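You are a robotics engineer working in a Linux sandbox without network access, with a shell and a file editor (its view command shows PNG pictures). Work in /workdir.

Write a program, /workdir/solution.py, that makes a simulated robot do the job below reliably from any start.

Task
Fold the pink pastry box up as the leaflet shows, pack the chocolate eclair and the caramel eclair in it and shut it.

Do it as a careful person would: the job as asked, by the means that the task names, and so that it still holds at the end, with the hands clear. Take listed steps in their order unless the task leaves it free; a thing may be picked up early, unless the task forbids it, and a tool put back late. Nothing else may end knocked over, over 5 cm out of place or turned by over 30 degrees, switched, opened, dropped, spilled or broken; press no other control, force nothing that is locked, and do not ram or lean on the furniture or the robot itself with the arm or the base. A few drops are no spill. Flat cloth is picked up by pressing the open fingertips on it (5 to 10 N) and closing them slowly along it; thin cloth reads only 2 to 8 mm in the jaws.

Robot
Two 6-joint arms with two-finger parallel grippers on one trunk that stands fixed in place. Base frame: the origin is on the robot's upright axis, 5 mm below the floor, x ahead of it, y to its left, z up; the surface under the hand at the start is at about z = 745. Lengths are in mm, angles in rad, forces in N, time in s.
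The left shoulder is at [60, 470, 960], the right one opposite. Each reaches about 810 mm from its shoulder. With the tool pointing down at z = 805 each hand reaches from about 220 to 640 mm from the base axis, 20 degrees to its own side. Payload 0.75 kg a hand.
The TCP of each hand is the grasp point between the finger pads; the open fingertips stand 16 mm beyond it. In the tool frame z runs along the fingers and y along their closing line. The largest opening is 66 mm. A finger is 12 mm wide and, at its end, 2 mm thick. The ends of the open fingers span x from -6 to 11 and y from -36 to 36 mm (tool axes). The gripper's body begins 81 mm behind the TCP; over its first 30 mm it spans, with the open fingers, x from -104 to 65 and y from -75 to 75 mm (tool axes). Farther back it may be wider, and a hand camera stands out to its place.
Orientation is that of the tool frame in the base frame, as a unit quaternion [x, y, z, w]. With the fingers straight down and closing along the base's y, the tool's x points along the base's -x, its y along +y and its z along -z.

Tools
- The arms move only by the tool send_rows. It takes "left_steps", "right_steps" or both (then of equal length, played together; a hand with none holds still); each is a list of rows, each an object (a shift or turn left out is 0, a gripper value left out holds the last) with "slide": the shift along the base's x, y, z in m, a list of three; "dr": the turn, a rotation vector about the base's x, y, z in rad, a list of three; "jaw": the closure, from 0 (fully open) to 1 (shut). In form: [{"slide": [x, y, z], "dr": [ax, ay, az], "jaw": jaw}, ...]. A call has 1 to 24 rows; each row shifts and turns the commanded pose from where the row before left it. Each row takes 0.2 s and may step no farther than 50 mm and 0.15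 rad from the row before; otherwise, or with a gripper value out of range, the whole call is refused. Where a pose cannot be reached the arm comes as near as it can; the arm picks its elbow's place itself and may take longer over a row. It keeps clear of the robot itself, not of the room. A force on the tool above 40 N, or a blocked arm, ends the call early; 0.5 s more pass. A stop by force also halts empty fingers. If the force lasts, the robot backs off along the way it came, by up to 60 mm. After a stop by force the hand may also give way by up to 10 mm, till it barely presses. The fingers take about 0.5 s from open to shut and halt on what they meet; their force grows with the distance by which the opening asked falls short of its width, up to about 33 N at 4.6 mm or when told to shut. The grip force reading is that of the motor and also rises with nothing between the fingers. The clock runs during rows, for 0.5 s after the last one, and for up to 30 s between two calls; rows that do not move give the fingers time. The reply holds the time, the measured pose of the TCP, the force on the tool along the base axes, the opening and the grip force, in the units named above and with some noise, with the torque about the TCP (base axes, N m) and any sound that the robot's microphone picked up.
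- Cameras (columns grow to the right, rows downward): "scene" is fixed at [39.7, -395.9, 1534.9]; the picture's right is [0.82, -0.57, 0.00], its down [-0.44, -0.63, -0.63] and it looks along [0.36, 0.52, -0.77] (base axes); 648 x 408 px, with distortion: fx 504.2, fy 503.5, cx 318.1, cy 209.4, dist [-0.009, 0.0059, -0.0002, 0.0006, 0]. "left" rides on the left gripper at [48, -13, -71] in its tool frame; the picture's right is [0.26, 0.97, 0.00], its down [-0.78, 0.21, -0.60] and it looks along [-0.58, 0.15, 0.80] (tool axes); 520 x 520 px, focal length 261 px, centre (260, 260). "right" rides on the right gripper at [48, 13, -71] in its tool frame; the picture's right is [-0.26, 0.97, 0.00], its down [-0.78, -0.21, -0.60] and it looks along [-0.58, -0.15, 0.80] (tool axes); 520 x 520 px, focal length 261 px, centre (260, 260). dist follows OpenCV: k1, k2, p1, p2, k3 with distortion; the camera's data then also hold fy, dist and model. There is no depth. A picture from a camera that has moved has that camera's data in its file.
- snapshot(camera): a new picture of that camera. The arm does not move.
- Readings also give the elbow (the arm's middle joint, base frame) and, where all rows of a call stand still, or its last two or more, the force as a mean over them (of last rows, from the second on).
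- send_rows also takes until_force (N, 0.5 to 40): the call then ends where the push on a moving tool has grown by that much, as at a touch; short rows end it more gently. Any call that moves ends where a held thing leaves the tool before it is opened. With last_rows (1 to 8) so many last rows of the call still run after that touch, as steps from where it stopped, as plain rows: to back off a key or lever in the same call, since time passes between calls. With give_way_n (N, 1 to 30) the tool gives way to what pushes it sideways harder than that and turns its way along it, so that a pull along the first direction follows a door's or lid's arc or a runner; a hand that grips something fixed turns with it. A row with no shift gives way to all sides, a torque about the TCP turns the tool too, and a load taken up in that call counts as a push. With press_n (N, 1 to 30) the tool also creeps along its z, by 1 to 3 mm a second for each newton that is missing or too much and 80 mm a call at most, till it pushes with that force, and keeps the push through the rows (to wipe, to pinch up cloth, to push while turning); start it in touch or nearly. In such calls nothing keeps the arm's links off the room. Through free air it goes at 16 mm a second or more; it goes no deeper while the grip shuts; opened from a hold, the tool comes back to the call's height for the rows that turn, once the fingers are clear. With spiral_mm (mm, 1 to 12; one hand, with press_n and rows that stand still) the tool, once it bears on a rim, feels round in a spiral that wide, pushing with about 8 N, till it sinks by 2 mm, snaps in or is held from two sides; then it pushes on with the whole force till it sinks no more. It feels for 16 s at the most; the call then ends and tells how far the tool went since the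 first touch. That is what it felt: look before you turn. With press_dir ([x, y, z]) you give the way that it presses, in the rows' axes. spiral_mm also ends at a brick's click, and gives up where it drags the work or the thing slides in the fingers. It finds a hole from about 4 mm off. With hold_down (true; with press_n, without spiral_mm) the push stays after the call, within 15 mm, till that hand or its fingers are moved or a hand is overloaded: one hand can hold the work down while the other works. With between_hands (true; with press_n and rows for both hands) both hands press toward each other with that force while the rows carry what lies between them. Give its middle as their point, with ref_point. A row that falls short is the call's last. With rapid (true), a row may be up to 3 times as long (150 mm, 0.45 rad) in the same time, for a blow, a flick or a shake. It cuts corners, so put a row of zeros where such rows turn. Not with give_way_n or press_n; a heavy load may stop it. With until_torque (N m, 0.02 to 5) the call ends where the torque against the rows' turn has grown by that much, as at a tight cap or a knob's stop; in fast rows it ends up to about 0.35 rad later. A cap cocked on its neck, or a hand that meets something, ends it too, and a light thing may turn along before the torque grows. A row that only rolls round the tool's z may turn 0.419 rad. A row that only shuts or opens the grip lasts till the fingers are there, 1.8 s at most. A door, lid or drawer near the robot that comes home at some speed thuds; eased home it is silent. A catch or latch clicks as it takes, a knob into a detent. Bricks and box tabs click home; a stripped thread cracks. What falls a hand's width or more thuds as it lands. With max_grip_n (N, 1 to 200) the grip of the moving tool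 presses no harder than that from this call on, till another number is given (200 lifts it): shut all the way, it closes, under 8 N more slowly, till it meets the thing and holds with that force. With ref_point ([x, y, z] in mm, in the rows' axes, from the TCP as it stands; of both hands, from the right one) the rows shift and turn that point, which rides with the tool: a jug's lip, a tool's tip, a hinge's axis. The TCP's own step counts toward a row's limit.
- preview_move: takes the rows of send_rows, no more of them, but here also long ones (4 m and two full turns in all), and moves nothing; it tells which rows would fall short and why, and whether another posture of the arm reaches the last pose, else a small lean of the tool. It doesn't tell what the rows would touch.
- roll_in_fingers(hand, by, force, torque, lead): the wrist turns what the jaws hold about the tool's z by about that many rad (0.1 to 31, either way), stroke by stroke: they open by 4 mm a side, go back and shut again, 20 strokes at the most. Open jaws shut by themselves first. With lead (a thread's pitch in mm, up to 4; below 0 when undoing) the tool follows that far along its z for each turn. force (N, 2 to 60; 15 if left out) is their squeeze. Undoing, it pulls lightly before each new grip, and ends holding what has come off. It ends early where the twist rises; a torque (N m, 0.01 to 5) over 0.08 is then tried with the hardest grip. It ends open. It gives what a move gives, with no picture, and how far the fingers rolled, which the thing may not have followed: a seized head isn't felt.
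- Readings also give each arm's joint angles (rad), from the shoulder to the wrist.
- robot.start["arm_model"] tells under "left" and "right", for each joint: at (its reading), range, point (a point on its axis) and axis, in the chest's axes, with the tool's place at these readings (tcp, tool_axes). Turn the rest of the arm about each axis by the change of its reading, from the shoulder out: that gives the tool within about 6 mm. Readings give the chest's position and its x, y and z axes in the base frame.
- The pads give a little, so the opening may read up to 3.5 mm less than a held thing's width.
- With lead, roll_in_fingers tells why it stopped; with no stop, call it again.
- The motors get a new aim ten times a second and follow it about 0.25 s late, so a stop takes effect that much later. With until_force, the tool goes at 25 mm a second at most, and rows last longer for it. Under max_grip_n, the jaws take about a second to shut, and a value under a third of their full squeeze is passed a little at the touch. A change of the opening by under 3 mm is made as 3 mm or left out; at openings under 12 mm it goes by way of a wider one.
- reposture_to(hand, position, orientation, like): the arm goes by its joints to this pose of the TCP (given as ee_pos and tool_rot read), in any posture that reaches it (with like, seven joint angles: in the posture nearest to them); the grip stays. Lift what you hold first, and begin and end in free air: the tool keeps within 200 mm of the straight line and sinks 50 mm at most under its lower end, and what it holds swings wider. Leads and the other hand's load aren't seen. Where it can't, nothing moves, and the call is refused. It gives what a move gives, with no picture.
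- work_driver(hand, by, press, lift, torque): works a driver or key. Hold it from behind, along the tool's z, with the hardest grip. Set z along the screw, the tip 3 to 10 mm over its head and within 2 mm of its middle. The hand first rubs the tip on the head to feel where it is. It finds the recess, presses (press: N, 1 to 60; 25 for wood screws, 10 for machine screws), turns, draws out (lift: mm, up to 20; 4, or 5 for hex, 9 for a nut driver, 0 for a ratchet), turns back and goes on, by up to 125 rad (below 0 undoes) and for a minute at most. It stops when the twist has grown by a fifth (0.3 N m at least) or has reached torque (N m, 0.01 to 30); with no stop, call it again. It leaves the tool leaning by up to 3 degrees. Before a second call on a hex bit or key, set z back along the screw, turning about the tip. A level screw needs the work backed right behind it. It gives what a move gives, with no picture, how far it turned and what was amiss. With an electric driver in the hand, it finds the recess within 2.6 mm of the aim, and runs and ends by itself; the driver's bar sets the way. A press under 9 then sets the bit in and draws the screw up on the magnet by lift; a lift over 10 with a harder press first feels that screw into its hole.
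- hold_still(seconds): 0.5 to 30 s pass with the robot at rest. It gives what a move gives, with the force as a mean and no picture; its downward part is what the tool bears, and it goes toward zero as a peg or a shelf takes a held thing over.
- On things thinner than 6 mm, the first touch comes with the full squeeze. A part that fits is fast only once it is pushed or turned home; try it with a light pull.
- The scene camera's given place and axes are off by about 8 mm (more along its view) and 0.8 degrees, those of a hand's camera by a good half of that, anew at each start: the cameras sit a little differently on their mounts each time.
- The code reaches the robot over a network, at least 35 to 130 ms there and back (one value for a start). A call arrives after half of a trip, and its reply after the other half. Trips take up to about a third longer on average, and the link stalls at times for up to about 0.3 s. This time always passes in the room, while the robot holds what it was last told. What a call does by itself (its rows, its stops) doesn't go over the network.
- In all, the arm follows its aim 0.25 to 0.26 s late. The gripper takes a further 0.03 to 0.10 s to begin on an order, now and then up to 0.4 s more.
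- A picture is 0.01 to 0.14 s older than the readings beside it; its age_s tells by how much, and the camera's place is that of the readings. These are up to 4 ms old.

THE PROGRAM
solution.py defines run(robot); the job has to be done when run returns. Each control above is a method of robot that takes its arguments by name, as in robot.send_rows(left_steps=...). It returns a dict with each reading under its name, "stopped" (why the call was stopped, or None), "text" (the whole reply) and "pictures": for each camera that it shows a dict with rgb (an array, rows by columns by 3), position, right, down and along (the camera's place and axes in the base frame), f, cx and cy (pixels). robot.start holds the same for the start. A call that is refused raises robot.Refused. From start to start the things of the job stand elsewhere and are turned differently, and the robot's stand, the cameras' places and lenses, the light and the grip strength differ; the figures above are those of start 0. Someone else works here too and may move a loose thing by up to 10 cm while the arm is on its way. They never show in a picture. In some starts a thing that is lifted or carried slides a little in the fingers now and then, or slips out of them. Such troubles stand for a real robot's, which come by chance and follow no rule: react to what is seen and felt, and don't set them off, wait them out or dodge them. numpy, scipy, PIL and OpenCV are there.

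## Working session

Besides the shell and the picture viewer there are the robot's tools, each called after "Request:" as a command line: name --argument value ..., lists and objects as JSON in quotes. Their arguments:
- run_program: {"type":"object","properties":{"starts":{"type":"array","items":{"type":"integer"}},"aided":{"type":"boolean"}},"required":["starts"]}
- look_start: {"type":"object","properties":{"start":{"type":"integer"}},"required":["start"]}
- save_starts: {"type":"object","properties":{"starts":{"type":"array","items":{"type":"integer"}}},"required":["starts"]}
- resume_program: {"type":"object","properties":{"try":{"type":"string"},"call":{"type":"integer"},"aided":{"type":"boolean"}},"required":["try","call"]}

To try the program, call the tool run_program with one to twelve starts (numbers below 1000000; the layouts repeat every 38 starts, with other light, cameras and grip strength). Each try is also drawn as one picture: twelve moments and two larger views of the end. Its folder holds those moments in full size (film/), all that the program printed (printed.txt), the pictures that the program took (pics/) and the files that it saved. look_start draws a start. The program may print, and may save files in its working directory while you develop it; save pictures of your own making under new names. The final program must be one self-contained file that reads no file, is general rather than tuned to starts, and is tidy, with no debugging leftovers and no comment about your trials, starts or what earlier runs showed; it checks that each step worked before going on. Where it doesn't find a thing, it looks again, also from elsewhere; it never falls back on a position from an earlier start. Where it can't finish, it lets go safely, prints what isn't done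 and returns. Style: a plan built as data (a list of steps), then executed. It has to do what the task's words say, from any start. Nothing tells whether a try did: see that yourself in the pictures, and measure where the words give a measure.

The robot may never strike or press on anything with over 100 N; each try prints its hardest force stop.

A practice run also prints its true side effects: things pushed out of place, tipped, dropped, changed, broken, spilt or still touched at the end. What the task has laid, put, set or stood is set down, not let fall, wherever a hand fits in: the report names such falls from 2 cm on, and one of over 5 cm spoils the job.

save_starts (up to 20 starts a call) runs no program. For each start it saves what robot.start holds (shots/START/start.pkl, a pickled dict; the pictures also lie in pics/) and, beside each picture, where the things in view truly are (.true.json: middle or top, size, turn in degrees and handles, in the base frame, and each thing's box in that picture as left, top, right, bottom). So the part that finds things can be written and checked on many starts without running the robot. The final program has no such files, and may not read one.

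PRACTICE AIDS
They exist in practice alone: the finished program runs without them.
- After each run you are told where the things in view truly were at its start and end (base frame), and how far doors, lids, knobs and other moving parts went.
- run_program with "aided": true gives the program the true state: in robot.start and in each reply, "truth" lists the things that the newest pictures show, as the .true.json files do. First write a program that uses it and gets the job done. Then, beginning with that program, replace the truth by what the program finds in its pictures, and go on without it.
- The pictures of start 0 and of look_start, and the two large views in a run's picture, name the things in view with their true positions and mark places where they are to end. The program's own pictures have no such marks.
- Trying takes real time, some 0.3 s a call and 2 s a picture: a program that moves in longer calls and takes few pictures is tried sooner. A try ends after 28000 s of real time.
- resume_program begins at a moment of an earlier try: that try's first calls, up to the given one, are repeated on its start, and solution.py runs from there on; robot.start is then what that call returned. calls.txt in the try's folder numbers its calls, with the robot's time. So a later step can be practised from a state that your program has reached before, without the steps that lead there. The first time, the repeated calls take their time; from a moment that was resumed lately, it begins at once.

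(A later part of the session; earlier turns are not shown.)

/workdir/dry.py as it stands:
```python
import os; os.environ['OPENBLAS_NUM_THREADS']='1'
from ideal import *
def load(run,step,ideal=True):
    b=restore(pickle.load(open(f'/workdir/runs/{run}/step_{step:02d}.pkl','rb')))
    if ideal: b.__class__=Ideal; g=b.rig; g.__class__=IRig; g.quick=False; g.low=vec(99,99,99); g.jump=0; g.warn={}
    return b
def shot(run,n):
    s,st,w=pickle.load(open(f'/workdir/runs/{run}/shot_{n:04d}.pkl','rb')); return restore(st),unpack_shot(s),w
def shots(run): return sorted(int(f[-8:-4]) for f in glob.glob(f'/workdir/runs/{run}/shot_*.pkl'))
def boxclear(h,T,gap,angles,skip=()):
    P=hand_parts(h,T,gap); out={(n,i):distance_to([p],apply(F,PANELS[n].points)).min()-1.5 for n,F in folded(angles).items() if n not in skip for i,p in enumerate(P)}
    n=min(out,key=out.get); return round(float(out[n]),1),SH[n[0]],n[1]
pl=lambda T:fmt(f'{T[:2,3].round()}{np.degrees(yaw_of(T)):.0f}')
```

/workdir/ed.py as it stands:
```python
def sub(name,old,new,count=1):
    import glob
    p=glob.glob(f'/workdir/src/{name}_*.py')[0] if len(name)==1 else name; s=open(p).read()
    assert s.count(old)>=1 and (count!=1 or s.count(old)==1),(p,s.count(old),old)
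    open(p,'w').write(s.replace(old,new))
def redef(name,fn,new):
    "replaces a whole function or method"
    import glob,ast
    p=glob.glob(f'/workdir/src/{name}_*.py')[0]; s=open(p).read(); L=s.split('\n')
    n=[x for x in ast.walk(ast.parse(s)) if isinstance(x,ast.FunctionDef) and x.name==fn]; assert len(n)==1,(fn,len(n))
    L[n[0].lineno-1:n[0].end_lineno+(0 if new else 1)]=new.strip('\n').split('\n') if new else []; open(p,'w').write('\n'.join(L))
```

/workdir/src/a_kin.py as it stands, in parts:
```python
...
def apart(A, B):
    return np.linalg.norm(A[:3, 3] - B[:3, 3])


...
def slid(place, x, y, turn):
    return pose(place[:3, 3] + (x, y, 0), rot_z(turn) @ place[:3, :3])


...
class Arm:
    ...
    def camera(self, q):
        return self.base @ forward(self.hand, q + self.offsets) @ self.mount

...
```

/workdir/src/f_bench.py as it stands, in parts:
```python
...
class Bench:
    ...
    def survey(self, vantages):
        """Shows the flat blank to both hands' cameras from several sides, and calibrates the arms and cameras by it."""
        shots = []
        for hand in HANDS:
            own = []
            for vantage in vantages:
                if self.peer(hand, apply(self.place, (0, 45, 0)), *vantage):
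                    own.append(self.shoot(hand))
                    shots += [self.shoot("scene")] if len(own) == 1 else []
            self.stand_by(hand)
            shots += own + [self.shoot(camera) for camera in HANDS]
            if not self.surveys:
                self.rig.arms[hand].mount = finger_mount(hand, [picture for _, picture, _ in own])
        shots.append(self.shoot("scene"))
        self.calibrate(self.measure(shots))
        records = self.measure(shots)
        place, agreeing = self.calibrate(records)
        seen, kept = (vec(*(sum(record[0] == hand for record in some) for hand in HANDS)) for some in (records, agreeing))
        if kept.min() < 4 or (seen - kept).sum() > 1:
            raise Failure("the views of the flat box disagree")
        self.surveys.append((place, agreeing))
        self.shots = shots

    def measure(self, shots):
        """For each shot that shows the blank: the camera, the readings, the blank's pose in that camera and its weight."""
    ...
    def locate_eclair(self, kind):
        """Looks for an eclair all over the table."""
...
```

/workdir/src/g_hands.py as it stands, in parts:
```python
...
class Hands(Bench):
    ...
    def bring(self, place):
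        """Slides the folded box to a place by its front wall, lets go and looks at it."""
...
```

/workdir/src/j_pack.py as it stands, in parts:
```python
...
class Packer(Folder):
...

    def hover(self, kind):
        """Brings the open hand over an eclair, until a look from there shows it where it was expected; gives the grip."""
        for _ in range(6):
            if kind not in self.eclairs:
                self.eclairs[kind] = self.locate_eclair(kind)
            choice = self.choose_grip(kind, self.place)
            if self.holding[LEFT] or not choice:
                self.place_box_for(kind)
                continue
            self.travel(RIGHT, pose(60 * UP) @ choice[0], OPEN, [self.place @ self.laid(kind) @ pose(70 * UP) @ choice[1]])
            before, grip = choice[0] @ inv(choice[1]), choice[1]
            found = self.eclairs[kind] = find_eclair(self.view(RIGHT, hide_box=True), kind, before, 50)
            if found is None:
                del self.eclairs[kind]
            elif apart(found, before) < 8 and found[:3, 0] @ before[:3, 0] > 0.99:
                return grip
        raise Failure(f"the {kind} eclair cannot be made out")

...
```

```bash
cd /workdir && cat > t3.py <<'EOF'
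from dry import *
for d in sorted(glob.glob('runs/06[56]_start*'))[int(sys.argv[1])::2]:
    run=d[5:]
    if not os.path.exists(d+'/step_06.pkl'): continue
    b=load(run,6,False); n=[len(s[1]) for s in b.surveys]
    for k,(i,j) in enumerate(((1,2),(5,6))):
        if n[k]==14: continue
        a,e=(json.load(open(f'{d}/step_{x:02d}.json'))[0] for x in (i,j)); b=load(run,j,False)
        S=[shot(run,m)[1] for m in shots(run) if a<m<e]
        pr(run,k,[round(float(apart(b.rig.arms[h].camera(r[h][0])@M,b.place)),1) for h,r,M,w in b.measure(S) if h in HANDS])
EOF
python t3.py 0 & python t3.py 1; wait
```

```text
065_start135 0 [0.5, 0.8, 0.2, 0.2, 0.5, 0.6, 0.4, 1.3, 2.5, 0.8, 0.4, 1.9, 3.3]
065_start135 1 [0.7, 0.5, 0.2, 0.2, 0.5, 0.2, 0.5, 0.3, 0.8, 6.9, 0.9, 0.6, 1.3, 1.7]
066_start154 1 [0.3, 0.5, 0.2, 0.4, 0.3, 0.5, 1.0, 0.3, 1.0, 1.8, 1.2, 1.7, 0.6, 0.9]
066_start159 1 [0.8, 0.3, 0.6, 0.5, 1.8, 0.6, 0.8, 0.6, 0.5, 0.6, 0.7, 0.9, 0.2, 0.5]
065_start139 1 [0.6, 0.7, 0.2, 0.4, 0.3, 0.4, 0.2, 0.4, 0.5, 0.6, 0.7, 1.4, 0.9, 0.7]
065_start151 1 [0.4, 0.7, 0.2, 0.6, 1.4, 0.6, 0.6, 0.5, 0.3, 0.6, 1.3, 0.6, 0.7]
066_start153 0 [0.5, 0.5, 0.2, 0.4, 0.5, 0.4, 0.2, 0.6, 0.3, 0.3, 0.3, 1.0, 1.5]
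066_start155 0 [0.3, 0.2, 0.3, 0.7, 0.7, 0.2, 0.3, 0.5, 1.3, 0.4, 0.4, 0.1, 0.5, 2.2]
066_start171 1 [0.3, 0.5, 0.3, 0.8, 0.4, 0.5, 2.0, 0.5, 0.8, 0.7, 0.8, 1.3, 0.5, 0.7]
066_start186 0 [0.5, 0.6, 0.2, 0.4, 0.5, 0.2, 0.5, 0.3, 0.8, 0.3, 0.8, 0.4, 1.0]
066_start188 0 [0.3, 0.4, 0.1, 0.5, 0.0, 0.4, 0.2, 0.0, 0.4, 0.2, 0.9, 0.4, 0.5, 0.6]
```

```bash
cd /workdir && python - <<'EOF'
from ed import *
sub('f','''        seen, kept = (vec(*(sum(record[0] == hand for record in some) for hand in HANDS)) for some in (records, agreeing))
        if kept.min() < 4 or (seen - kept).sum() > 1:
''','''        astray = sum(apart(self.rig.arms[hand].camera(readings[hand][0]) @ M, place) > 10 for hand, readings, M, _ in records if hand in HANDS)
        if astray > 1 or any(sum(record[0] == hand for record in agreeing) < 4 for hand in HANDS):
''')
sub('j','''                self.eclairs[kind] = self.locate_eclair(kind)
''','''                self.eclairs[kind] = self.seek(kind)
''')
sub('j','''    def hover(self, kind):''','''    def seek(self, kind):
        """Finds an eclair that has gone astray. The box is slid aside if need be, as the eclair may lean on it or lie behind it."""
        try:
            return self.locate_eclair(kind)
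        except Failure:
            self.bring(slid(self.places["wings"], 0, min(self.place[1, 3] + 70, 160), 0))
            return self.locate_eclair(kind)

    def hover(self, kind):''')
EOF
cat dev.py; grep -n "max_grip\|\.grip(" src/*.py | cut -c1-140; timeout 500 python arr.py 2 26 2>&1 | tail -4 | cut -c1-250; rm -rf old/src_067; cp -r src old/src_067; cat solution.py
```

```text
# dev helpers: loads the source parts, adds logging and truth
import glob,pickle,sys,os,time,json
for _f in sorted(glob.glob('/workdir/src/*.py')): exec(compile(open(_f).read(),_f,'exec'))
np.set_printoptions(suppress=True,linewidth=200,precision=2)
deg=np.radians
exec(open('/workdir/hook.py').read())
src/c_rig.py:194:        self.note(self.robot.send_rows(**{hand + "_steps": [{"jaw": closure(gap)}]}, max_grip_n=newtons))
src/g_hands.py:177:            self.rig.grip(hand, self.rig.opening[hand], 200)
src/i_fold.py:239:        self.rig.grip(hand, 0, 9)
src/i_fold.py:244:        self.rig.grip(hand, 20, 200)
src/j_pack.py:89:        self.rig.grip(RIGHT, 0, GENTLE)
src/j_pack.py:99:        self.rig.grip(RIGHT, self.rig.gap(RIGHT) + 6, GENTLE)
src/j_pack.py:124:        self.rig.grip(RIGHT, OPEN, 200)
2 False [500 240]51 tray [556 -127]50 by [-40 -70] [345 60]-82 [395 95]-92 [352 0]-90 [382 0]-92 | [456 200]51 [437 188]18 [411 151]18 [376 146]-12 [338 156]-42 [327 113]-72 [345 60]-82 7
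26 False [370 99]-88 tray [315 -427]35 by [0 0] [345 60]-82 [395 50]-90 [352 0]-90 [382 0]-92 | [345 60]-82 1
import sys; sys.path.insert(0,"/workdir")
import dev
def run(robot): dev.dev_run(robot,until=99,tries=3)
```

Request:
run_program --starts '[194,195,196,198,199,200,201,202,203,204,205,206]' --aided true

```text
start 194: the program ran to its end; ended at 1027 s after 533 calls; force stops 0; side effects: none; picture: runs/067_start194/film.png
truly, at the start (base frame, mm): pink pastry box middle [327.0, -14.0, 733.0], turned -89.0 degrees; chocolate eclair middle [484.0, -293.0, 748.0], turned -145.0 degrees; pink pastry box inside top [331.0, -14.0, 734.0], turned -89.0 degrees; caramel eclair middle [437.0, -232.0, 748.0], turned -141.0 degrees; white eclair tray middle [460.0, -262.0, 735.0], turned 127.0 degrees; pink pastry box left outer wall middle [325.0, 97.0, 733.0], turned to -0.0 degrees (shut 90.0, open 0.0); pink pastry box left back ear middle [403.0, 90.0, 733.0], turned to 0.0 degrees (shut 90.0, open 0.0); pink pastry box back wall middle [406.0, -13.0, 733.0], turned to -0.0 degrees (shut 90.0, open 0.0); pink pastry box left wall top middle [325.0, 128.0, 733.0], turned to -0.0 degrees (shut 90.0, open 0.0); pink pastry box left front ear middle [248.0, 88.0, 733.0], turned to -0.0 degrees (shut 90.0, open 0.0); pink pastry box front wall middle [248.0, -15.0, 733.0], turned to 0.0 degrees (shut 90.0, open 0.0); pink pastry box left inner wall middle [325.0, 158.0, 733.0], turned to -0.0 degrees (shut 90.0, open 0.0); pink pastry box left lid wing middle [483.0, 80.0, 733.0], turned to 0.0 degrees (shut 90.0, open 0.0); pink pastry box lid middle [483.0, -12.0, 733.0], turned to -0.0 degrees (shut 90.0, open 0.0); pink pastry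 box right back ear middle [406.0, -115.0, 733.0], turned to 0.0 degrees (shut 90.0, open 0.0); pink pastry box right outer wall middle [328.0, -125.0, 733.0], turned to -0.0 degrees (shut 90.0, open 0.0)
truly, at the end (base frame, mm): pink pastry box right wall top middle [376.0, -83.0, 789.0], turned to 81.4 degrees (shut 90.0, open 0.0); pink pastry box right outer wall middle [376.0, -87.0, 761.0], turned to 89.6 degrees (shut 90.0, open 0.0); pink pastry box right inner wall middle [376.0, -80.0, 762.0], turned to 97.8 degrees (shut 90.0, open 0.0); pink pastry box right lid wing middle [377.0, -71.0, 766.0], turned to 101.2 degrees (shut 90.0, open 0.0); pink pastry box lid middle [376.0, -3.0, 786.0], turned to 91.5 degrees (shut 90.0, open 0.0); pink pastry box left wall top middle [375.0, 77.0, 788.0], turned to 86.0 degrees (shut 90.0, open 0.0); white eclair tray middle [460.0, -262.0, 735.0], turned 127.0 degrees; pink pastry box front wall middle [324.0, -4.0, 760.0], turned to 89.3 degrees (shut 90.0, open 0.0); pink pastry box tuck flap middle [327.0, -4.0, 759.0], turned to 88.0 degrees (shut 90.0, open 0.0); pink pastry box left outer wall middle [375.0, 80.0, 761.0], turned to 89.5 degrees (shut 90.0, open 0.0); pink pastry box left inner wall middle [375.0, 73.0, 762.0], turned to 93.2 degrees (shut 90.0, open 0.0); pink pastry box left lid wing middle [376.0, 64.0, 766.0], turned to 103.3 degrees (shut 90.0, open 0.0); pink pastry box back wall middle [427.0, -3.0, 761.0], turned to 91.2 degrees (shut 90.0, open 0.0)
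truly, parts that move: pink pastry box left outer wall turns from 90 (shut) to 0 (open) degrees: -0 at the start, -0 to 90.5 on the way, 89.5 at the end; pink pastry box left back ear turns from 90 (shut) to 0 (open) degrees: 0 at the start, -42.6 to 149.1 on the way, 89.4 at the end; pink pastry box back wall turns from 90 (shut) to 0 (open) degrees: -0 at the start, -0 to 152.2 on the way, 91.2 at the end; pink pastry box left wall top turns from 90 (shut) to 0 (open) degrees: -0 at the start, -0 to 98.2 on the way, 86 at the end; pink pastry box left front ear turns from 90 (shut) to 0 (open) degrees: -0 at the start, -0 to 159.5 on the way, 89.4 at the end; pink pastry box front wall turns from 90 (shut) to 0 (open) degrees: 0 at the start, 0 to 89.8 on the way, 89.3 at the end; pink pastry box left inner wall turns from 90 (shut) to 0 (open) degrees: -0 at the start, -0 to 109 on the way, 93.2 at the end; pink pastry box left lid wing turns from 90 (shut) to 0 (open) degrees: 0 at the start, -11.7 to 172 on the way, 103.3 at the end

start 195: the program ran to its end; ended at 941 s after 524 calls; force stops 0; side effects: none; picture: runs/067_start195/film.png
truly, at the start (base frame, mm): pink pastry box middle [339.0, 80.0, 739.0], turned -56.0 degrees; chocolate eclair middle [392.0, -373.0, 754.0], turned 120.0 degrees; pink pastry box inside top [343.0, 82.0, 740.0], turned -56.0 degrees; caramel eclair middle [456.0, -332.0, 754.0], turned 124.0 degrees; pink pastry box front wall middle [274.0, 37.0, 739.0], turned to 0.0 degrees (shut 90.0, open 0.0); white eclair tray middle [424.0, -352.0, 741.0], turned 32.0 degrees; pink pastry box right front ear middle [332.0, -48.0, 739.0], turned to -0.0 degrees (shut 90.0, open 0.0); pink pastry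 box left front ear middle [218.0, 122.0, 739.0], turned to -0.0 degrees (shut 90.0, open 0.0); pink pastry box right outer wall middle [401.0, -12.0, 739.0], turned to -0.0 degrees (shut 90.0, open 0.0); pink pastry box left outer wall middle [278.0, 173.0, 739.0], turned to -0.0 degrees (shut 90.0, open 0.0); pink pastry box back wall middle [405.0, 124.0, 739.0], turned to -0.0 degrees (shut 90.0, open 0.0); pink pastry box right wall top middle [418.0, -38.0, 739.0], turned to -0.0 degrees (shut 90.0, open 0.0); pink pastry box left wall top middle [261.0, 198.0, 739.0], turned to -0.0 degrees (shut 90.0, open 0.0); pink pastry box right back ear middle [461.0, 38.0, 739.0], turned to 0.0 degrees (shut 90.0, open 0.0); pink pastry box right inner wall middle [435.0, -63.0, 739.0], turned to -0.0 degrees (shut 90.0, open 0.0); pink pastry box left back ear middle [347.0, 208.0, 739.0], turned to 0.0 degrees (shut 90.0, open 0.0)
truly, at the end (base frame, mm): pink pastry box right wall top middle [384.0, -89.0, 794.0], turned to 88.7 degrees (shut 90.0, open 0.0); pink pastry box right outer wall middle [384.0, -92.0, 766.0], turned to 89.5 degrees (shut 90.0, open 0.0); pink pastry box right inner wall middle [384.0, -85.0, 767.0], turned to 90.6 degrees (shut 90.0, open 0.0); pink pastry box right lid wing middle [385.0, -77.0, 772.0], turned to 101.4 degrees (shut 90.0, open 0.0); pink pastry box lid middle [386.0, -9.0, 791.0], turned to 91.5 degrees (shut 90.0, open 0.0); pink pastry box left wall top middle [386.0, 71.0, 794.0], turned to 85.8 degrees (shut 90.0, open 0.0); white eclair tray middle [424.0, -352.0, 741.0], turned 32.0 degrees; pink pastry box front wall middle [333.0, -8.0, 766.0], turned to 89.3 degrees (shut 90.0, open 0.0); pink pastry box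 tuck flap middle [336.0, -8.0, 765.0], turned to 88.0 degrees (shut 90.0, open 0.0); pink pastry box left outer wall middle [386.0, 75.0, 766.0], turned to 89.5 degrees (shut 90.0, open 0.0); pink pastry box left inner wall middle [386.0, 68.0, 767.0], turned to 93.5 degrees (shut 90.0, open 0.0); pink pastry box left lid wing middle [387.0, 59.0, 772.0], turned to 103.3 degrees (shut 90.0, open 0.0); pink pastry box back wall middle [436.0, -10.0, 766.0], turned to 91.2 degrees (shut 90.0, open 0.0)
truly, parts that move: pink pastry box front wall turns from 90 (shut) to 0 (open) degrees: 0 at the start, 0 to 90 on the way, 89.3 at the end; pink pastry box right front ear turns from 90 (shut) to 0 (open) degrees: -0 at the start, -7.2 to 159.5 on the way, 89.4 at the end; pink pastry box left front ear turns from 90 (shut) to 0 (open) degrees: -0 at the start, -0 to 161.6 on the way, 89.4 at the end; pink pastry box right outer wall turns from 90 (shut) to 0 (open) degrees: -0 at the start, -0 to 90.5 on the way, 89.5 at the end; pink pastry box left outer wall turns from 90 (shut) to 0 (open) degrees: -0 at the start, -0 to 90.5 on the way, 89.5 at the end; pink pastry box back wall turns from 90 (shut) to 0 (open) degrees: -0 at the start, -0 to 151.8 on the way, 91.2 at the end; pink pastry box right wall top turns from 90 (shut) to 0 (open) degrees: -0 at the start, -0 to 98.2 on the way, 88.7 at the end; pink pastry box left wall top turns from 90 (shut) to 0 (open) degrees: -0 at the start, -0 to 97.9 on the way, 85.8 at the end

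start 196: the program ran to its end; ended at 1001 s after 534 calls; force stops 0; side effects: none; picture: runs/067_start196/film.png
truly, at the start (base frame, mm): pink pastry box middle [287.0, 50.0, 747.0], turned -61.0 degrees; chocolate eclair middle [368.0, -307.0, 762.0], turned -48.0 degrees; pink pastry box inside top [290.0, 52.0, 748.0], turned -61.0 degrees; caramel eclair middle [314.0, -360.0, 762.0], turned -44.0 degrees; pink pastry box back wall middle [356.0, 89.0, 747.0], turned to -0.0 degrees (shut 90.0, open 0.0); pink pastry box right back ear middle [405.0, -1.0, 747.0], turned to 0.0 degrees (shut 90.0, open 0.0); pink pastry box right outer wall middle [341.0, -46.0, 747.0], turned to -0.0 degrees (shut 90.0, open 0.0); pink pastry box right wall top middle [356.0, -73.0, 747.0], turned to -0.0 degrees (shut 90.0, open 0.0); pink pastry box lid middle [423.0, 127.0, 747.0], turned to -0.0 degrees (shut 90.0, open 0.0); pink pastry box right lid wing middle [469.0, 47.0, 747.0], turned to 0.0 degrees (shut 90.0, open 0.0); pink pastry box front wall middle [218.0, 12.0, 747.0], turned to 0.0 degrees (shut 90.0, open 0.0); pink pastry box right inner wall middle [371.0, -99.0, 747.0], turned to -0.0 degrees (shut 90.0, open 0.0); pink pastry box right front ear middle [269.0, -77.0, 747.0], turned to -0.0 degrees (shut 90.0, open 0.0); pink pastry box left back ear middle [304.0, 178.0, 747.0], turned to 0.0 degrees (shut 90.0, open 0.0); pink pastry box left outer wall middle [232.0, 147.0, 747.0], turned to -0.0 degrees (shut 90.0, open 0.0); white eclair tray middle [341.0, -334.0, 749.0], turned -136.0 degrees
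truly, at the end (base frame, mm): pink pastry box right wall top middle [385.0, -78.0, 802.0], turned to 91.2 degrees (shut 90.0, open 0.0); pink pastry box right outer wall middle [385.0, -82.0, 775.0], turned to 89.5 degrees (shut 90.0, open 0.0); pink pastry box right inner wall middle [385.0, -75.0, 775.0], turned to 88.1 degrees (shut 90.0, open 0.0); pink pastry box right lid wing middle [386.0, -66.0, 780.0], turned to 100.9 degrees (shut 90.0, open 0.0); white eclair tray middle [342.0, -338.0, 749.0], turned -136.0 degrees; pink pastry box lid middle [383.0, 2.0, 800.0], turned to 91.5 degrees (shut 90.0, open 0.0); pink pastry box left wall top middle [380.0, 82.0, 803.0], turned to 81.7 degrees (shut 90.0, open 0.0); pink pastry box front wall middle [331.0, 0.0, 774.0], turned to 89.3 degrees (shut 90.0, open 0.0); pink pastry box tuck flap middle [334.0, 0.0, 773.0], turned to 88.0 degrees (shut 90.0, open 0.0); pink pastry box left outer wall middle [380.0, 85.0, 775.0], turned to 89.5 degrees (shut 90.0, open 0.0); pink pastry box left inner wall middle [380.0, 78.0, 776.0], turned to 97.5 degrees (shut 90.0, open 0.0); pink pastry box left lid wing middle [381.0, 69.0, 780.0], turned to 103.3 degrees (shut 90.0, open 0.0); pink pastry box back wall middle [434.0, 3.0, 775.0], turned to 91.2 degrees (shut 90.0, open 0.0); leaflet middle [650.0, 124.0, 878.0], turned -80.0 degrees
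truly, parts that move: pink pastry box back wall turns from 90 (shut) to 0 (open) degrees: -0 at the start, -0 to 151.4 on the way, 91.2 at the end; pink pastry box right back ear turns from 90 (shut) to 0 (open) degrees: 0 at the start, -39.6 to 158 on the way, 89.4 at the end; pink pastry box right outer wall turns from 90 (shut) to 0 (open) degrees: -0 at the start, -0 to 90.5 on the way, 89.5 at the end; pink pastry box right wall top turns from 90 (shut) to 0 (open) degrees: -0 at the start, -0 to 94.4 on the way, 91.2 at the end; pink pastry box lid turns from 90 (shut) to 0 (open) degrees: -0 at the start, -49.3 to 91.5 on the way, 91.5 at the end; pink pastry box right lid wing turns from 90 (shut) to 0 (open) degrees: 0 at the start, 0 to 172 on the way, 100.9 at the end; pink pastry box front wall turns from 90 (shut) to 0 (open) degrees: 0 at the start, 0 to 90.2 on the way, 89.3 at the end; pink pastry box right inner wall turns from 90 (shut) to 0 (open) degrees: -0 at the start, -0 to 108.3 on the way, 88.1 at the end

start 198: the program ran to its end; ended at 907 s after 504 calls; force stops 0; side effects: none; picture: runs/067_start198/film.png
truly, at the start (base frame, mm): pink pastry box middle [335.0, 127.0, 745.0], turned -89.0 degrees; chocolate eclair middle [365.0, -299.0, 761.0], turned 164.0 degrees; pink pastry box inside top [339.0, 127.0, 747.0], turned -89.0 degrees; caramel eclair middle [383.0, -226.0, 760.0], turned 168.0 degrees; white eclair tray middle [374.0, -262.0, 748.0], turned 76.0 degrees; pink pastry box front wall middle [256.0, 126.0, 745.0], turned to 0.0 degrees (shut 90.0, open 0.0); pink pastry box right inner wall middle [337.0, -45.0, 745.0], turned to -0.0 degrees (shut 90.0, open 0.0); pink pastry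 box right front ear middle [258.0, 24.0, 745.0], turned to -0.0 degrees (shut 90.0, open 0.0); pink pastry box right outer wall middle [336.0, 16.0, 745.0], turned to -0.0 degrees (shut 90.0, open 0.0); pink pastry box right wall top middle [337.0, -15.0, 745.0], turned to -0.0 degrees (shut 90.0, open 0.0); pink pastry box back wall middle [414.0, 128.0, 745.0], turned to -0.0 degrees (shut 90.0, open 0.0); pink pastry box right back ear middle [414.0, 26.0, 745.0], turned to 0.0 degrees (shut 90.0, open 0.0); pink pastry box left front ear middle [255.0, 228.0, 745.0], turned to -0.0 degrees (shut 90.0, open 0.0); pink pastry box left outer wall middle [333.0, 238.0, 745.0], turned to -0.0 degrees (shut 90.0, open 0.0); pink pastry box left wall top middle [332.0, 269.0, 745.0], turned to -0.0 degrees (shut 90.0, open 0.0); pink pastry box left back ear middle [411.0, 231.0, 745.0], turned to 0.0 degrees (shut 90.0, open 0.0)
truly, at the end (base frame, mm): pink pastry box middle [387.0, -1.0, 745.0], turned -89.0 degrees; pink pastry box right wall top middle [389.0, -81.0, 801.0], turned to 85.1 degrees (shut 90.0, open 0.0); white eclair tray middle [374.0, -262.0, 748.0], turned 76.0 degrees; pink pastry box right outer wall middle [389.0, -84.0, 773.0], turned to 89.5 degrees (shut 90.0, open 0.0); pink pastry box right inner wall middle [389.0, -77.0, 774.0], turned to 94.1 degrees (shut 90.0, open 0.0); pink pastry box right lid wing middle [389.0, -69.0, 778.0], turned to 100.9 degrees (shut 90.0, open 0.0); pink pastry box lid middle [388.0, -1.0, 798.0], turned to 91.4 degrees (shut 90.0, open 0.0); pink pastry box left wall top middle [386.0, 79.0, 800.0], turned to 93.5 degrees (shut 90.0, open 0.0); pink pastry box front wall middle [336.0, -2.0, 772.0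], turned to 89.2 degrees (shut 90.0, open 0.0); pink pastry box tuck flap middle [339.0, -2.0, 772.0], turned to 88.1 degrees (shut 90.0, open 0.0); pink pastry box left outer wall middle [386.0, 83.0, 773.0], turned to 89.5 degrees (shut 90.0, open 0.0); pink pastry box left inner wall middle [386.0, 76.0, 773.0], turned to 85.8 degrees (shut 90.0, open 0.0); pink pastry box left lid wing middle [387.0, 67.0, 779.0], turned to 103.3 degrees (shut 90.0, open 0.0); pink pastry box back wall middle [438.0, 0.0, 773.0], turned to 91.2 degrees (shut 90.0, open 0.0); leaflet middle [702.0, 174.0, 876.0], turned -95.0 degrees
truly, parts that move: pink pastry box front wall turns from 90 (shut) to 0 (open) degrees: 0 at the start, 0 to 90 on the way, 89.2 at the end; pink pastry box right inner wall turns from 90 (shut) to 0 (open) degrees: -0 at the start, -0 to 108.5 on the way, 94.1 at the end; pink pastry box right front ear turns from 90 (shut) to 0 (open) degrees: -0 at the start, -7.8 to 157.6 on the way, 89.4 at the end; pink pastry box right outer wall turns from 90 (shut) to 0 (open) degrees: -0 at the start, -0 to 90.5 on the way, 89.5 at the end; pink pastry box right wall top turns from 90 (shut) to 0 (open) degrees: -0 at the start, -0 to 98.4 on the way, 85.1 at the end; pink pastry box back wall turns from 90 (shut) to 0 (open) degrees: -0 at the start, -0 to 152.5 on the way, 91.2 at the end; pink pastry box right back ear turns from 90 (shut) to 0 (open) degrees: 0 at the start, -43.6 to 156.6 on the way, 89.4 at the end; pink pastry box left front ear turns from 90 (shut) to 0 (open) degrees: -0 at the start, -0 to 156.3 on the way, 89.4 at the end

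start 199: the program ran to its end; ended at 985 s after 540 calls; force stops 0; side effects: none; picture: runs/067_start199/film.png
truly, at the start (base frame, mm): pink pastry box middle [315.0, 76.0, 750.0], turned -109.0 degrees; chocolate eclair middle [531.0, -178.0, 766.0], turned 28.0 degrees; pink pastry box inside top [319.0, 75.0, 752.0], turned -109.0 degrees; caramel eclair middle [569.0, -244.0, 766.0], turned 32.0 degrees; pink pastry box left outer wall middle [351.0, 181.0, 750.0], turned to -0.0 degrees (shut 90.0, open 0.0); pink pastry box left front ear middle [275.0, 198.0, 750.0], turned to -0.0 degrees (shut 90.0, open 0.0); pink pastry box left wall top middle [361.0, 211.0, 750.0], turned to -0.0 degrees (shut 90.0, open 0.0); pink pastry box front wall middle [241.0, 102.0, 750.0], turned to 0.0 degrees (shut 90.0, open 0.0); pink pastry box left back ear middle [422.0, 148.0, 750.0], turned to 0.0 degrees (shut 90.0, open 0.0); pink pastry box back wall middle [390.0, 51.0, 750.0], turned to -0.0 degrees (shut 90.0, open 0.0); pink pastry box left inner wall middle [371.0, 239.0, 750.0], turned to -0.0 degrees (shut 90.0, open 0.0); pink pastry box right inner wall middle [259.0, -86.0, 750.0], turned to -0.0 degrees (shut 90.0, open 0.0); pink pastry box right wall top middle [269.0, -58.0, 750.0], turned to -0.0 degrees (shut 90.0, open 0.0); pink pastry box right outer wall middle [279.0, -29.0, 750.0], turned to -0.0 degrees (shut 90.0, open 0.0); pink pastry box left lid wing middle [493.0, 112.0, 750.0], turned to 0.0 degrees (shut 90.0, open 0.0); pink pastry box lid middle [463.0, 26.0, 750.0], turned to -0.0 degrees (shut 90.0, open 0.0)
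truly, at the end (base frame, mm): pink pastry box right wall top middle [376.0, -81.0, 806.0], turned to 85.7 degrees (shut 90.0, open 0.0); pink pastry box right outer wall middle [376.0, -84.0, 778.0], turned to 89.5 degrees (shut 90.0, open 0.0); pink pastry box right inner wall middle [376.0, -77.0, 779.0], turned to 93.5 degrees (shut 90.0, open 0.0); pink pastry box right lid wing middle [377.0, -69.0, 784.0], turned to 101.2 degrees (shut 90.0, open 0.0); pink pastry box left wall top middle [377.0, 80.0, 806.0], turned to 81.2 degrees (shut 90.0, open 0.0); pink pastry box lid middle [377.0, 0.0, 803.0], turned to 91.5 degrees (shut 90.0, open 0.0); pink pastry box front wall middle [325.0, 0.0, 778.0], turned to 89.3 degrees (shut 90.0, open 0.0); pink pastry box tuck flap middle [328.0, 0.0, 777.0], turned to 88.0 degrees (shut 90.0, open 0.0); pink pastry box left outer wall middle [377.0, 83.0, 778.0], turned to 89.6 degrees (shut 90.0, open 0.0); pink pastry box left inner wall middle [377.0, 76.0, 780.0], turned to 97.9 degrees (shut 90.0, open 0.0); pink pastry box left lid wing middle [378.0, 67.0, 784.0], turned to 103.3 degrees (shut 90.0, open 0.0); pink pastry box back wall middle [427.0, -1.0, 778.0], turned to 91.2 degrees (shut 90.0, open 0.0); white eclair tray middle [552.0, -215.0, 753.0], turned -61.0 degrees; leaflet middle [716.0, 201.0, 882.0], turned -84.0 degrees
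truly, parts that move: pink pastry box left outer wall turns from 90 (shut) to 0 (open) degrees: -0 at the start, -0 to 90.5 on the way, 89.6 at the end; pink pastry box left front ear turns from 90 (shut) to 0 (open) degrees: -0 at the start, -0 to 159.3 on the way, 89.4 at the end; pink pastry box left wall top turns from 90 (shut) to 0 (open) degrees: -0 at the start, -0 to 97.9 on the way, 81.2 at the end; pink pastry box front wall turns from 90 (shut) to 0 (open) degrees: 0 at the start, 0 to 89.8 on the way, 89.3 at the end; pink pastry box left back ear turns from 90 (shut) to 0 (open) degrees: 0 at the start, -39.3 to 148.7 on the way, 89.4 at the end; pink pastry box back wall turns from 90 (shut) to 0 (open) degrees: -0 at the start, -0 to 151.4 on the way, 91.2 at the end; pink pastry box left inner wall turns from 90 (shut) to 0 (open) degrees: -0 at the start, -0 to 109.6 on the way, 97.9 at the end; pink pastry box right inner wall turns from 90 (shut) to 0 (open) degrees: -0 at the start, -0 to 109.6 on the way, 93.5 at the end

start 200: the program ran to its end; ended at 999 s after 545 calls; force stops 0; side effects: none; picture: runs/067_start200/film.png
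truly, at the start (base frame, mm): pink pastry box middle [372.0, 142.0, 744.0], turned -129.0 degrees; chocolate eclair middle [352.0, -242.0, 760.0], turned 94.0 degrees; pink pastry box inside top [375.0, 139.0, 746.0], turned -129.0 degrees; caramel eclair middle [428.0, -234.0, 760.0], turned 98.0 degrees; white eclair tray middle [390.0, -238.0, 747.0], turned 6.0 degrees; pink pastry box right outer wall middle [302.0, 55.0, 744.0], turned to -0.0 degrees (shut 90.0, open 0.0); pink pastry box right front ear middle [247.0, 111.0, 744.0], turned to -0.0 degrees (shut 90.0, open 0.0); pink pastry box right wall top middle [282.0, 31.0, 744.0], turned to -0.0 degrees (shut 90.0, open 0.0); pink pastry box right inner wall middle [264.0, 8.0, 744.0], turned to -0.0 degrees (shut 90.0, open 0.0); pink pastry box right back ear middle [368.0, 13.0, 744.0], turned to 0.0 degrees (shut 90.0, open 0.0); pink pastry box front wall middle [311.0, 191.0, 744.0], turned to 0.0 degrees (shut 90.0, open 0.0); pink pastry box right lid wing middle [436.0, -29.0, 744.0], turned to 0.0 degrees (shut 90.0, open 0.0); pink pastry box back wall middle [433.0, 92.0, 744.0], turned to -0.0 degrees (shut 90.0, open 0.0); pink pastry box left front ear middle [376.0, 270.0, 744.0], turned to -0.0 degrees (shut 90.0, open 0.0); pink pastry box lid middle [493.0, 43.0, 744.0], turned to -0.0 degrees (shut 90.0, open 0.0); pink pastry box left outer wall middle [442.0, 228.0, 744.0], turned to -0.0 degrees (shut 90.0, open 0.0)
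truly, at the end (base frame, mm): pink pastry box right wall top middle [385.0, -82.0, 800.0], turned to 86.4 degrees (shut 90.0, open 0.0); white eclair tray middle [390.0, -238.0, 747.0], turned 6.0 degrees; pink pastry box right outer wall middle [385.0, -86.0, 772.0], turned to 89.5 degrees (shut 90.0, open 0.0); pink pastry box right inner wall middle [385.0, -79.0, 773.0], turned to 92.8 degrees (shut 90.0, open 0.0); pink pastry box right lid wing middle [386.0, -70.0, 778.0], turned to 101.3 degrees (shut 90.0, open 0.0); pink pastry box lid middle [387.0, -2.0, 797.0], turned to 91.5 degrees (shut 90.0, open 0.0); pink pastry box left wall top middle [388.0, 78.0, 800.0], turned to 83.8 degrees (shut 90.0, open 0.0); pink pastry box front wall middle [334.0, -1.0, 772.0], turned to 89.3 degrees (shut 90.0, open 0.0); pink pastry box tuck flap middle [337.0, -1.0, 771.0], turned to 88.0 degrees (shut 90.0, open 0.0); pink pastry box left outer wall middle [388.0, 81.0, 772.0], turned to 89.5 degrees (shut 90.0, open 0.0); pink pastry box left inner wall middle [388.0, 74.0, 774.0], turned to 95.4 degrees (shut 90.0, open 0.0); pink pastry box left lid wing middle [388.0, 65.0, 778.0], turned to 103.3 degrees (shut 90.0, open 0.0); pink pastry box back wall middle [437.0, -3.0, 772.0], turned to 91.2 degrees (shut 90.0, open 0.0)
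truly, parts that move: pink pastry box right outer wall turns from 90 (shut) to 0 (open) degrees: -0 at the start, -0 to 90.5 on the way, 89.5 at the end; pink pastry box right front ear turns from 90 (shut) to 0 (open) degrees: -0 at the start, -5.8 to 161.8 on the way, 89.4 at the end; pink pastry box right wall top turns from 90 (shut) to 0 (open) degrees: -0 at the start, -0.1 to 98.3 on the way, 86.4 at the end; pink pastry box right inner wall turns from 90 (shut) to 0 (open) degrees: -0 at the start, -0 to 109.5 on the way, 92.8 at the end; pink pastry box right back ear turns from 90 (shut) to 0 (open) degrees: 0 at the start, -29.5 to 143.2 on the way, 89.4 at the end; pink pastry box front wall turns from 90 (shut) to 0 (open) degrees: 0 at the start, 0 to 90 on the way, 89.3 at the end; pink pastry box right lid wing turns from 90 (shut) to 0 (open) degrees: 0 at the start, 0 to 172 on the way, 101.3 at the end; pink pastry box back wall turns from 90 (shut) to 0 (open) degrees: -0 at the start, -0 to 148.9 on the way, 91.2 at the end

start 201: the program ran to its end; ended at 998 s after 558 calls; force stops 0; side effects: none; picture: runs/067_start201/film.png
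truly, at the start (base frame, mm): pink pastry box middle [326.0, 160.0, 740.0], turned -91.0 degrees; chocolate eclair middle [424.0, -129.0, 756.0], turned 16.0 degrees; pink pastry box inside top [330.0, 160.0, 742.0], turned -91.0 degrees; caramel eclair middle [448.0, -201.0, 755.0], turned 20.0 degrees; pink pastry box back wall middle [405.0, 159.0, 740.0], turned to -0.0 degrees (shut 90.0, open 0.0); pink pastry box left back ear middle [405.0, 261.0, 740.0], turned to 0.0 degrees (shut 90.0, open 0.0); pink pastry box left outer wall middle [328.0, 271.0, 740.0], turned to -0.0 degrees (shut 90.0, open 0.0); pink pastry box lid middle [482.0, 157.0, 740.0], turned to -0.0 degrees (shut 90.0, open 0.0); pink pastry box left wall top middle [328.0, 302.0, 740.0], turned to -0.0 degrees (shut 90.0, open 0.0); pink pastry box front wall middle [247.0, 162.0, 740.0], turned to 0.0 degrees (shut 90.0, open 0.0); pink pastry box left lid wing middle [484.0, 249.0, 740.0], turned to 0.0 degrees (shut 90.0, open 0.0); pink pastry box right back ear middle [401.0, 57.0, 740.0], turned to 0.0 degrees (shut 90.0, open 0.0); pink pastry box left front ear middle [250.0, 264.0, 740.0], turned to -0.0 degrees (shut 90.0, open 0.0); pink pastry box right outer wall middle [323.0, 49.0, 740.0], turned to -0.0 degrees (shut 90.0, open 0.0); pink pastry box left inner wall middle [329.0, 332.0, 740.0], turned to -0.0 degrees (shut 90.0, open 0.0); pink pastry box right lid wing middle [481.0, 66.0, 740.0], turned to 0.0 degrees (shut 90.0, open 0.0)
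truly, at the end (base frame, mm): pink pastry box right wall top middle [380.0, -48.0, 796.0], turned to 83.1 degrees (shut 90.0, open 0.0); pink pastry box left wall top middle [378.0, 112.0, 796.0], turned to 85.9 degrees (shut 90.0, open 0.0); pink pastry box right outer wall middle [380.0, -52.0, 768.0], turned to 89.5 degrees (shut 90.0, open 0.0); white eclair tray middle [438.0, -167.0, 743.0], turned -72.0 degrees; pink pastry box right inner wall middle [380.0, -45.0, 769.0], turned to 96.1 degrees (shut 90.0, open 0.0); pink pastry box right lid wing middle [380.0, -36.0, 773.0], turned to 100.9 degrees (shut 90.0, open 0.0); pink pastry box left outer wall middle [378.0, 115.0, 768.0], turned to 89.5 degrees (shut 90.0, open 0.0); pink pastry box left inner wall middle [378.0, 108.0, 769.0], turned to 93.3 degrees (shut 90.0, open 0.0); pink pastry box lid middle [379.0, 32.0, 793.0], turned to 91.5 degrees (shut 90.0, open 0.0); pink pastry box front wall middle [327.0, 31.0, 767.0], turned to 89.3 degrees (shut 90.0, open 0.0); pink pastry box tuck flap middle [330.0, 31.0, 767.0], turned to 88.0 degrees (shut 90.0, open 0.0); pink pastry box back wall middle [430.0, 32.0, 768.0], turned to 91.2 degrees (shut 90.0, open 0.0)
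truly, parts that move: pink pastry box back wall turns from 90 (shut) to 0 (open) degrees: -0 at the start, -0 to 148.5 on the way, 91.2 at the end; pink pastry box left back ear turns from 90 (shut) to 0 (open) degrees: 0 at the start, -28.4 to 145.9 on the way, 89.4 at the end; pink pastry box left outer wall turns from 90 (shut) to 0 (open) degrees: -0 at the start, -0 to 90.5 on the way, 89.5 at the end; pink pastry box lid turns from 90 (shut) to 0 (open) degrees: -0 at the start, -47.2 to 91.5 on the way, 91.5 at the end; pink pastry box left wall top turns from 90 (shut) to 0 (open) degrees: -0 at the start, -0 to 93.8 on the way, 85.9 at the end; pink pastry box front wall turns from 90 (shut) to 0 (open) degrees: 0 at the start, 0 to 91.1 on the way, 89.3 at the end; pink pastry box left lid wing turns from 90 (shut) to 0 (open) degrees: 0 at the start, -12.3 to 172 on the way, 103.2 at the end; pink pastry box right back ear turns from 90 (shut) to 0 (open) degrees: 0 at the start, -28.4 to 149.1 on the way, 89.4 at the end

start 202: the program ran to its end; ended at 1027 s after 554 calls; force stops 0; side effects: none; picture: runs/067_start202/film.png
truly, at the start (base frame, mm): pink pastry box middle [396.0, 128.0, 751.0], turned -127.0 degrees; chocolate eclair middle [510.0, -221.0, 767.0], turned -114.0 degrees; pink pastry box inside top [399.0, 126.0, 753.0], turned -127.0 degrees; caramel eclair middle [439.0, -193.0, 766.0], turned -110.0 degrees; pink pastry box right inner wall middle [293.0, -10.0, 751.0], turned to -0.0 degrees (shut 90.0, open 0.0); pink pastry box right back ear middle [397.0, 0.0, 751.0], turned to 0.0 degrees (shut 90.0, open 0.0); pink pastry box right wall top middle [311.0, 14.0, 751.0], turned to -0.0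 degrees (shut 90.0, open 0.0); white eclair tray middle [474.0, -207.0, 754.0], turned 158.0 degrees; pink pastry box right lid wing middle [467.0, -39.0, 751.0], turned to 0.0 degrees (shut 90.0, open 0.0); pink pastry box right outer wall middle [330.0, 39.0, 751.0], turned to -0.0 degrees (shut 90.0, open 0.0); pink pastry box front wall middle [333.0, 175.0, 751.0], turned to 0.0 degrees (shut 90.0, open 0.0); pink pastry box right front ear middle [273.0, 92.0, 751.0], turned to -0.0 degrees (shut 90.0, open 0.0); pink pastry box left front ear middle [395.0, 257.0, 751.0], turned to -0.0 degrees (shut 90.0, open 0.0); pink pastry box back wall middle [459.0, 81.0, 751.0], turned to -0.0 degrees (shut 90.0, open 0.0); pink pastry box lid middle [521.0, 35.0, 751.0], turned to -0.0 degrees (shut 90.0, open 0.0); pink pastry box left outer wall middle [462.0, 217.0, 751.0], turned to -0.0 degrees (shut 90.0, open 0.0)
truly, at the end (base frame, mm): pink pastry box right wall top middle [388.0, -72.0, 807.0], turned to 84.7 degrees (shut 90.0, open 0.0); pink pastry box right outer wall middle [388.0, -76.0, 779.0], turned to 89.5 degrees (shut 90.0, open 0.0); pink pastry box right inner wall middle [388.0, -68.0, 780.0], turned to 94.5 degrees (shut 90.0, open 0.0); pink pastry box right lid wing middle [389.0, -60.0, 784.0], turned to 101.5 degrees (shut 90.0, open 0.0); pink pastry box left wall top middle [383.0, 88.0, 807.0], turned to 84.8 degrees (shut 90.0, open 0.0); white eclair tray middle [474.0, -206.0, 754.0], turned 158.0 degrees; pink pastry box lid middle [386.0, 8.0, 804.0], turned to 91.5 degrees (shut 90.0, open 0.0); pink pastry box left outer wall middle [383.0, 91.0, 779.0], turned to 89.5 degrees (shut 90.0, open 0.0); pink pastry box left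 inner wall middle [383.0, 84.0, 780.0], turned to 94.4 degrees (shut 90.0, open 0.0); pink pastry box front wall middle [334.0, 6.0, 778.0], turned to 89.3 degrees (shut 90.0, open 0.0); pink pastry box tuck flap middle [337.0, 6.0, 778.0], turned to 88.0 degrees (shut 90.0, open 0.0); pink pastry box back wall middle [437.0, 9.0, 779.0], turned to 91.2 degrees (shut 90.0, open 0.0)
truly, parts that move: pink pastry box right inner wall turns from 90 (shut) to 0 (open) degrees: -0 at the start, -0 to 109.6 on the way, 94.5 at the end; pink pastry box right back ear turns from 90 (shut) to 0 (open) degrees: 0 at the start, -38.4 to 152.1 on the way, 89.4 at the end; pink pastry box right wall top turns from 90 (shut) to 0 (open) degrees: -0 at the start, -0 to 87.7 on the way, 84.7 at the end; pink pastry box right lid wing turns from 90 (shut) to 0 (open) degrees: 0 at the start, 0 to 172 on the way, 101.5 at the end; pink pastry box right outer wall turns from 90 (shut) to 0 (open) degrees: -0 at the start, -0 to 90.5 on the way, 89.5 at the end; pink pastry box front wall turns from 90 (shut) to 0 (open) degrees: 0 at the start, 0 to 89.8 on the way, 89.3 at the end; pink pastry box right front ear turns from 90 (shut) to 0 (open) degrees: -0 at the start, -6.9 to 155 on the way, 89.4 at the end; pink pastry box left front ear turns from 90 (shut) to 0 (open) degrees: -0 at the start, -0 to 155.6 on the way, 89.4 at the end

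start 203: the program ran to its end; ended at 963 s after 513 calls; force stops 0; side effects: none; picture: runs/067_start203/film.png
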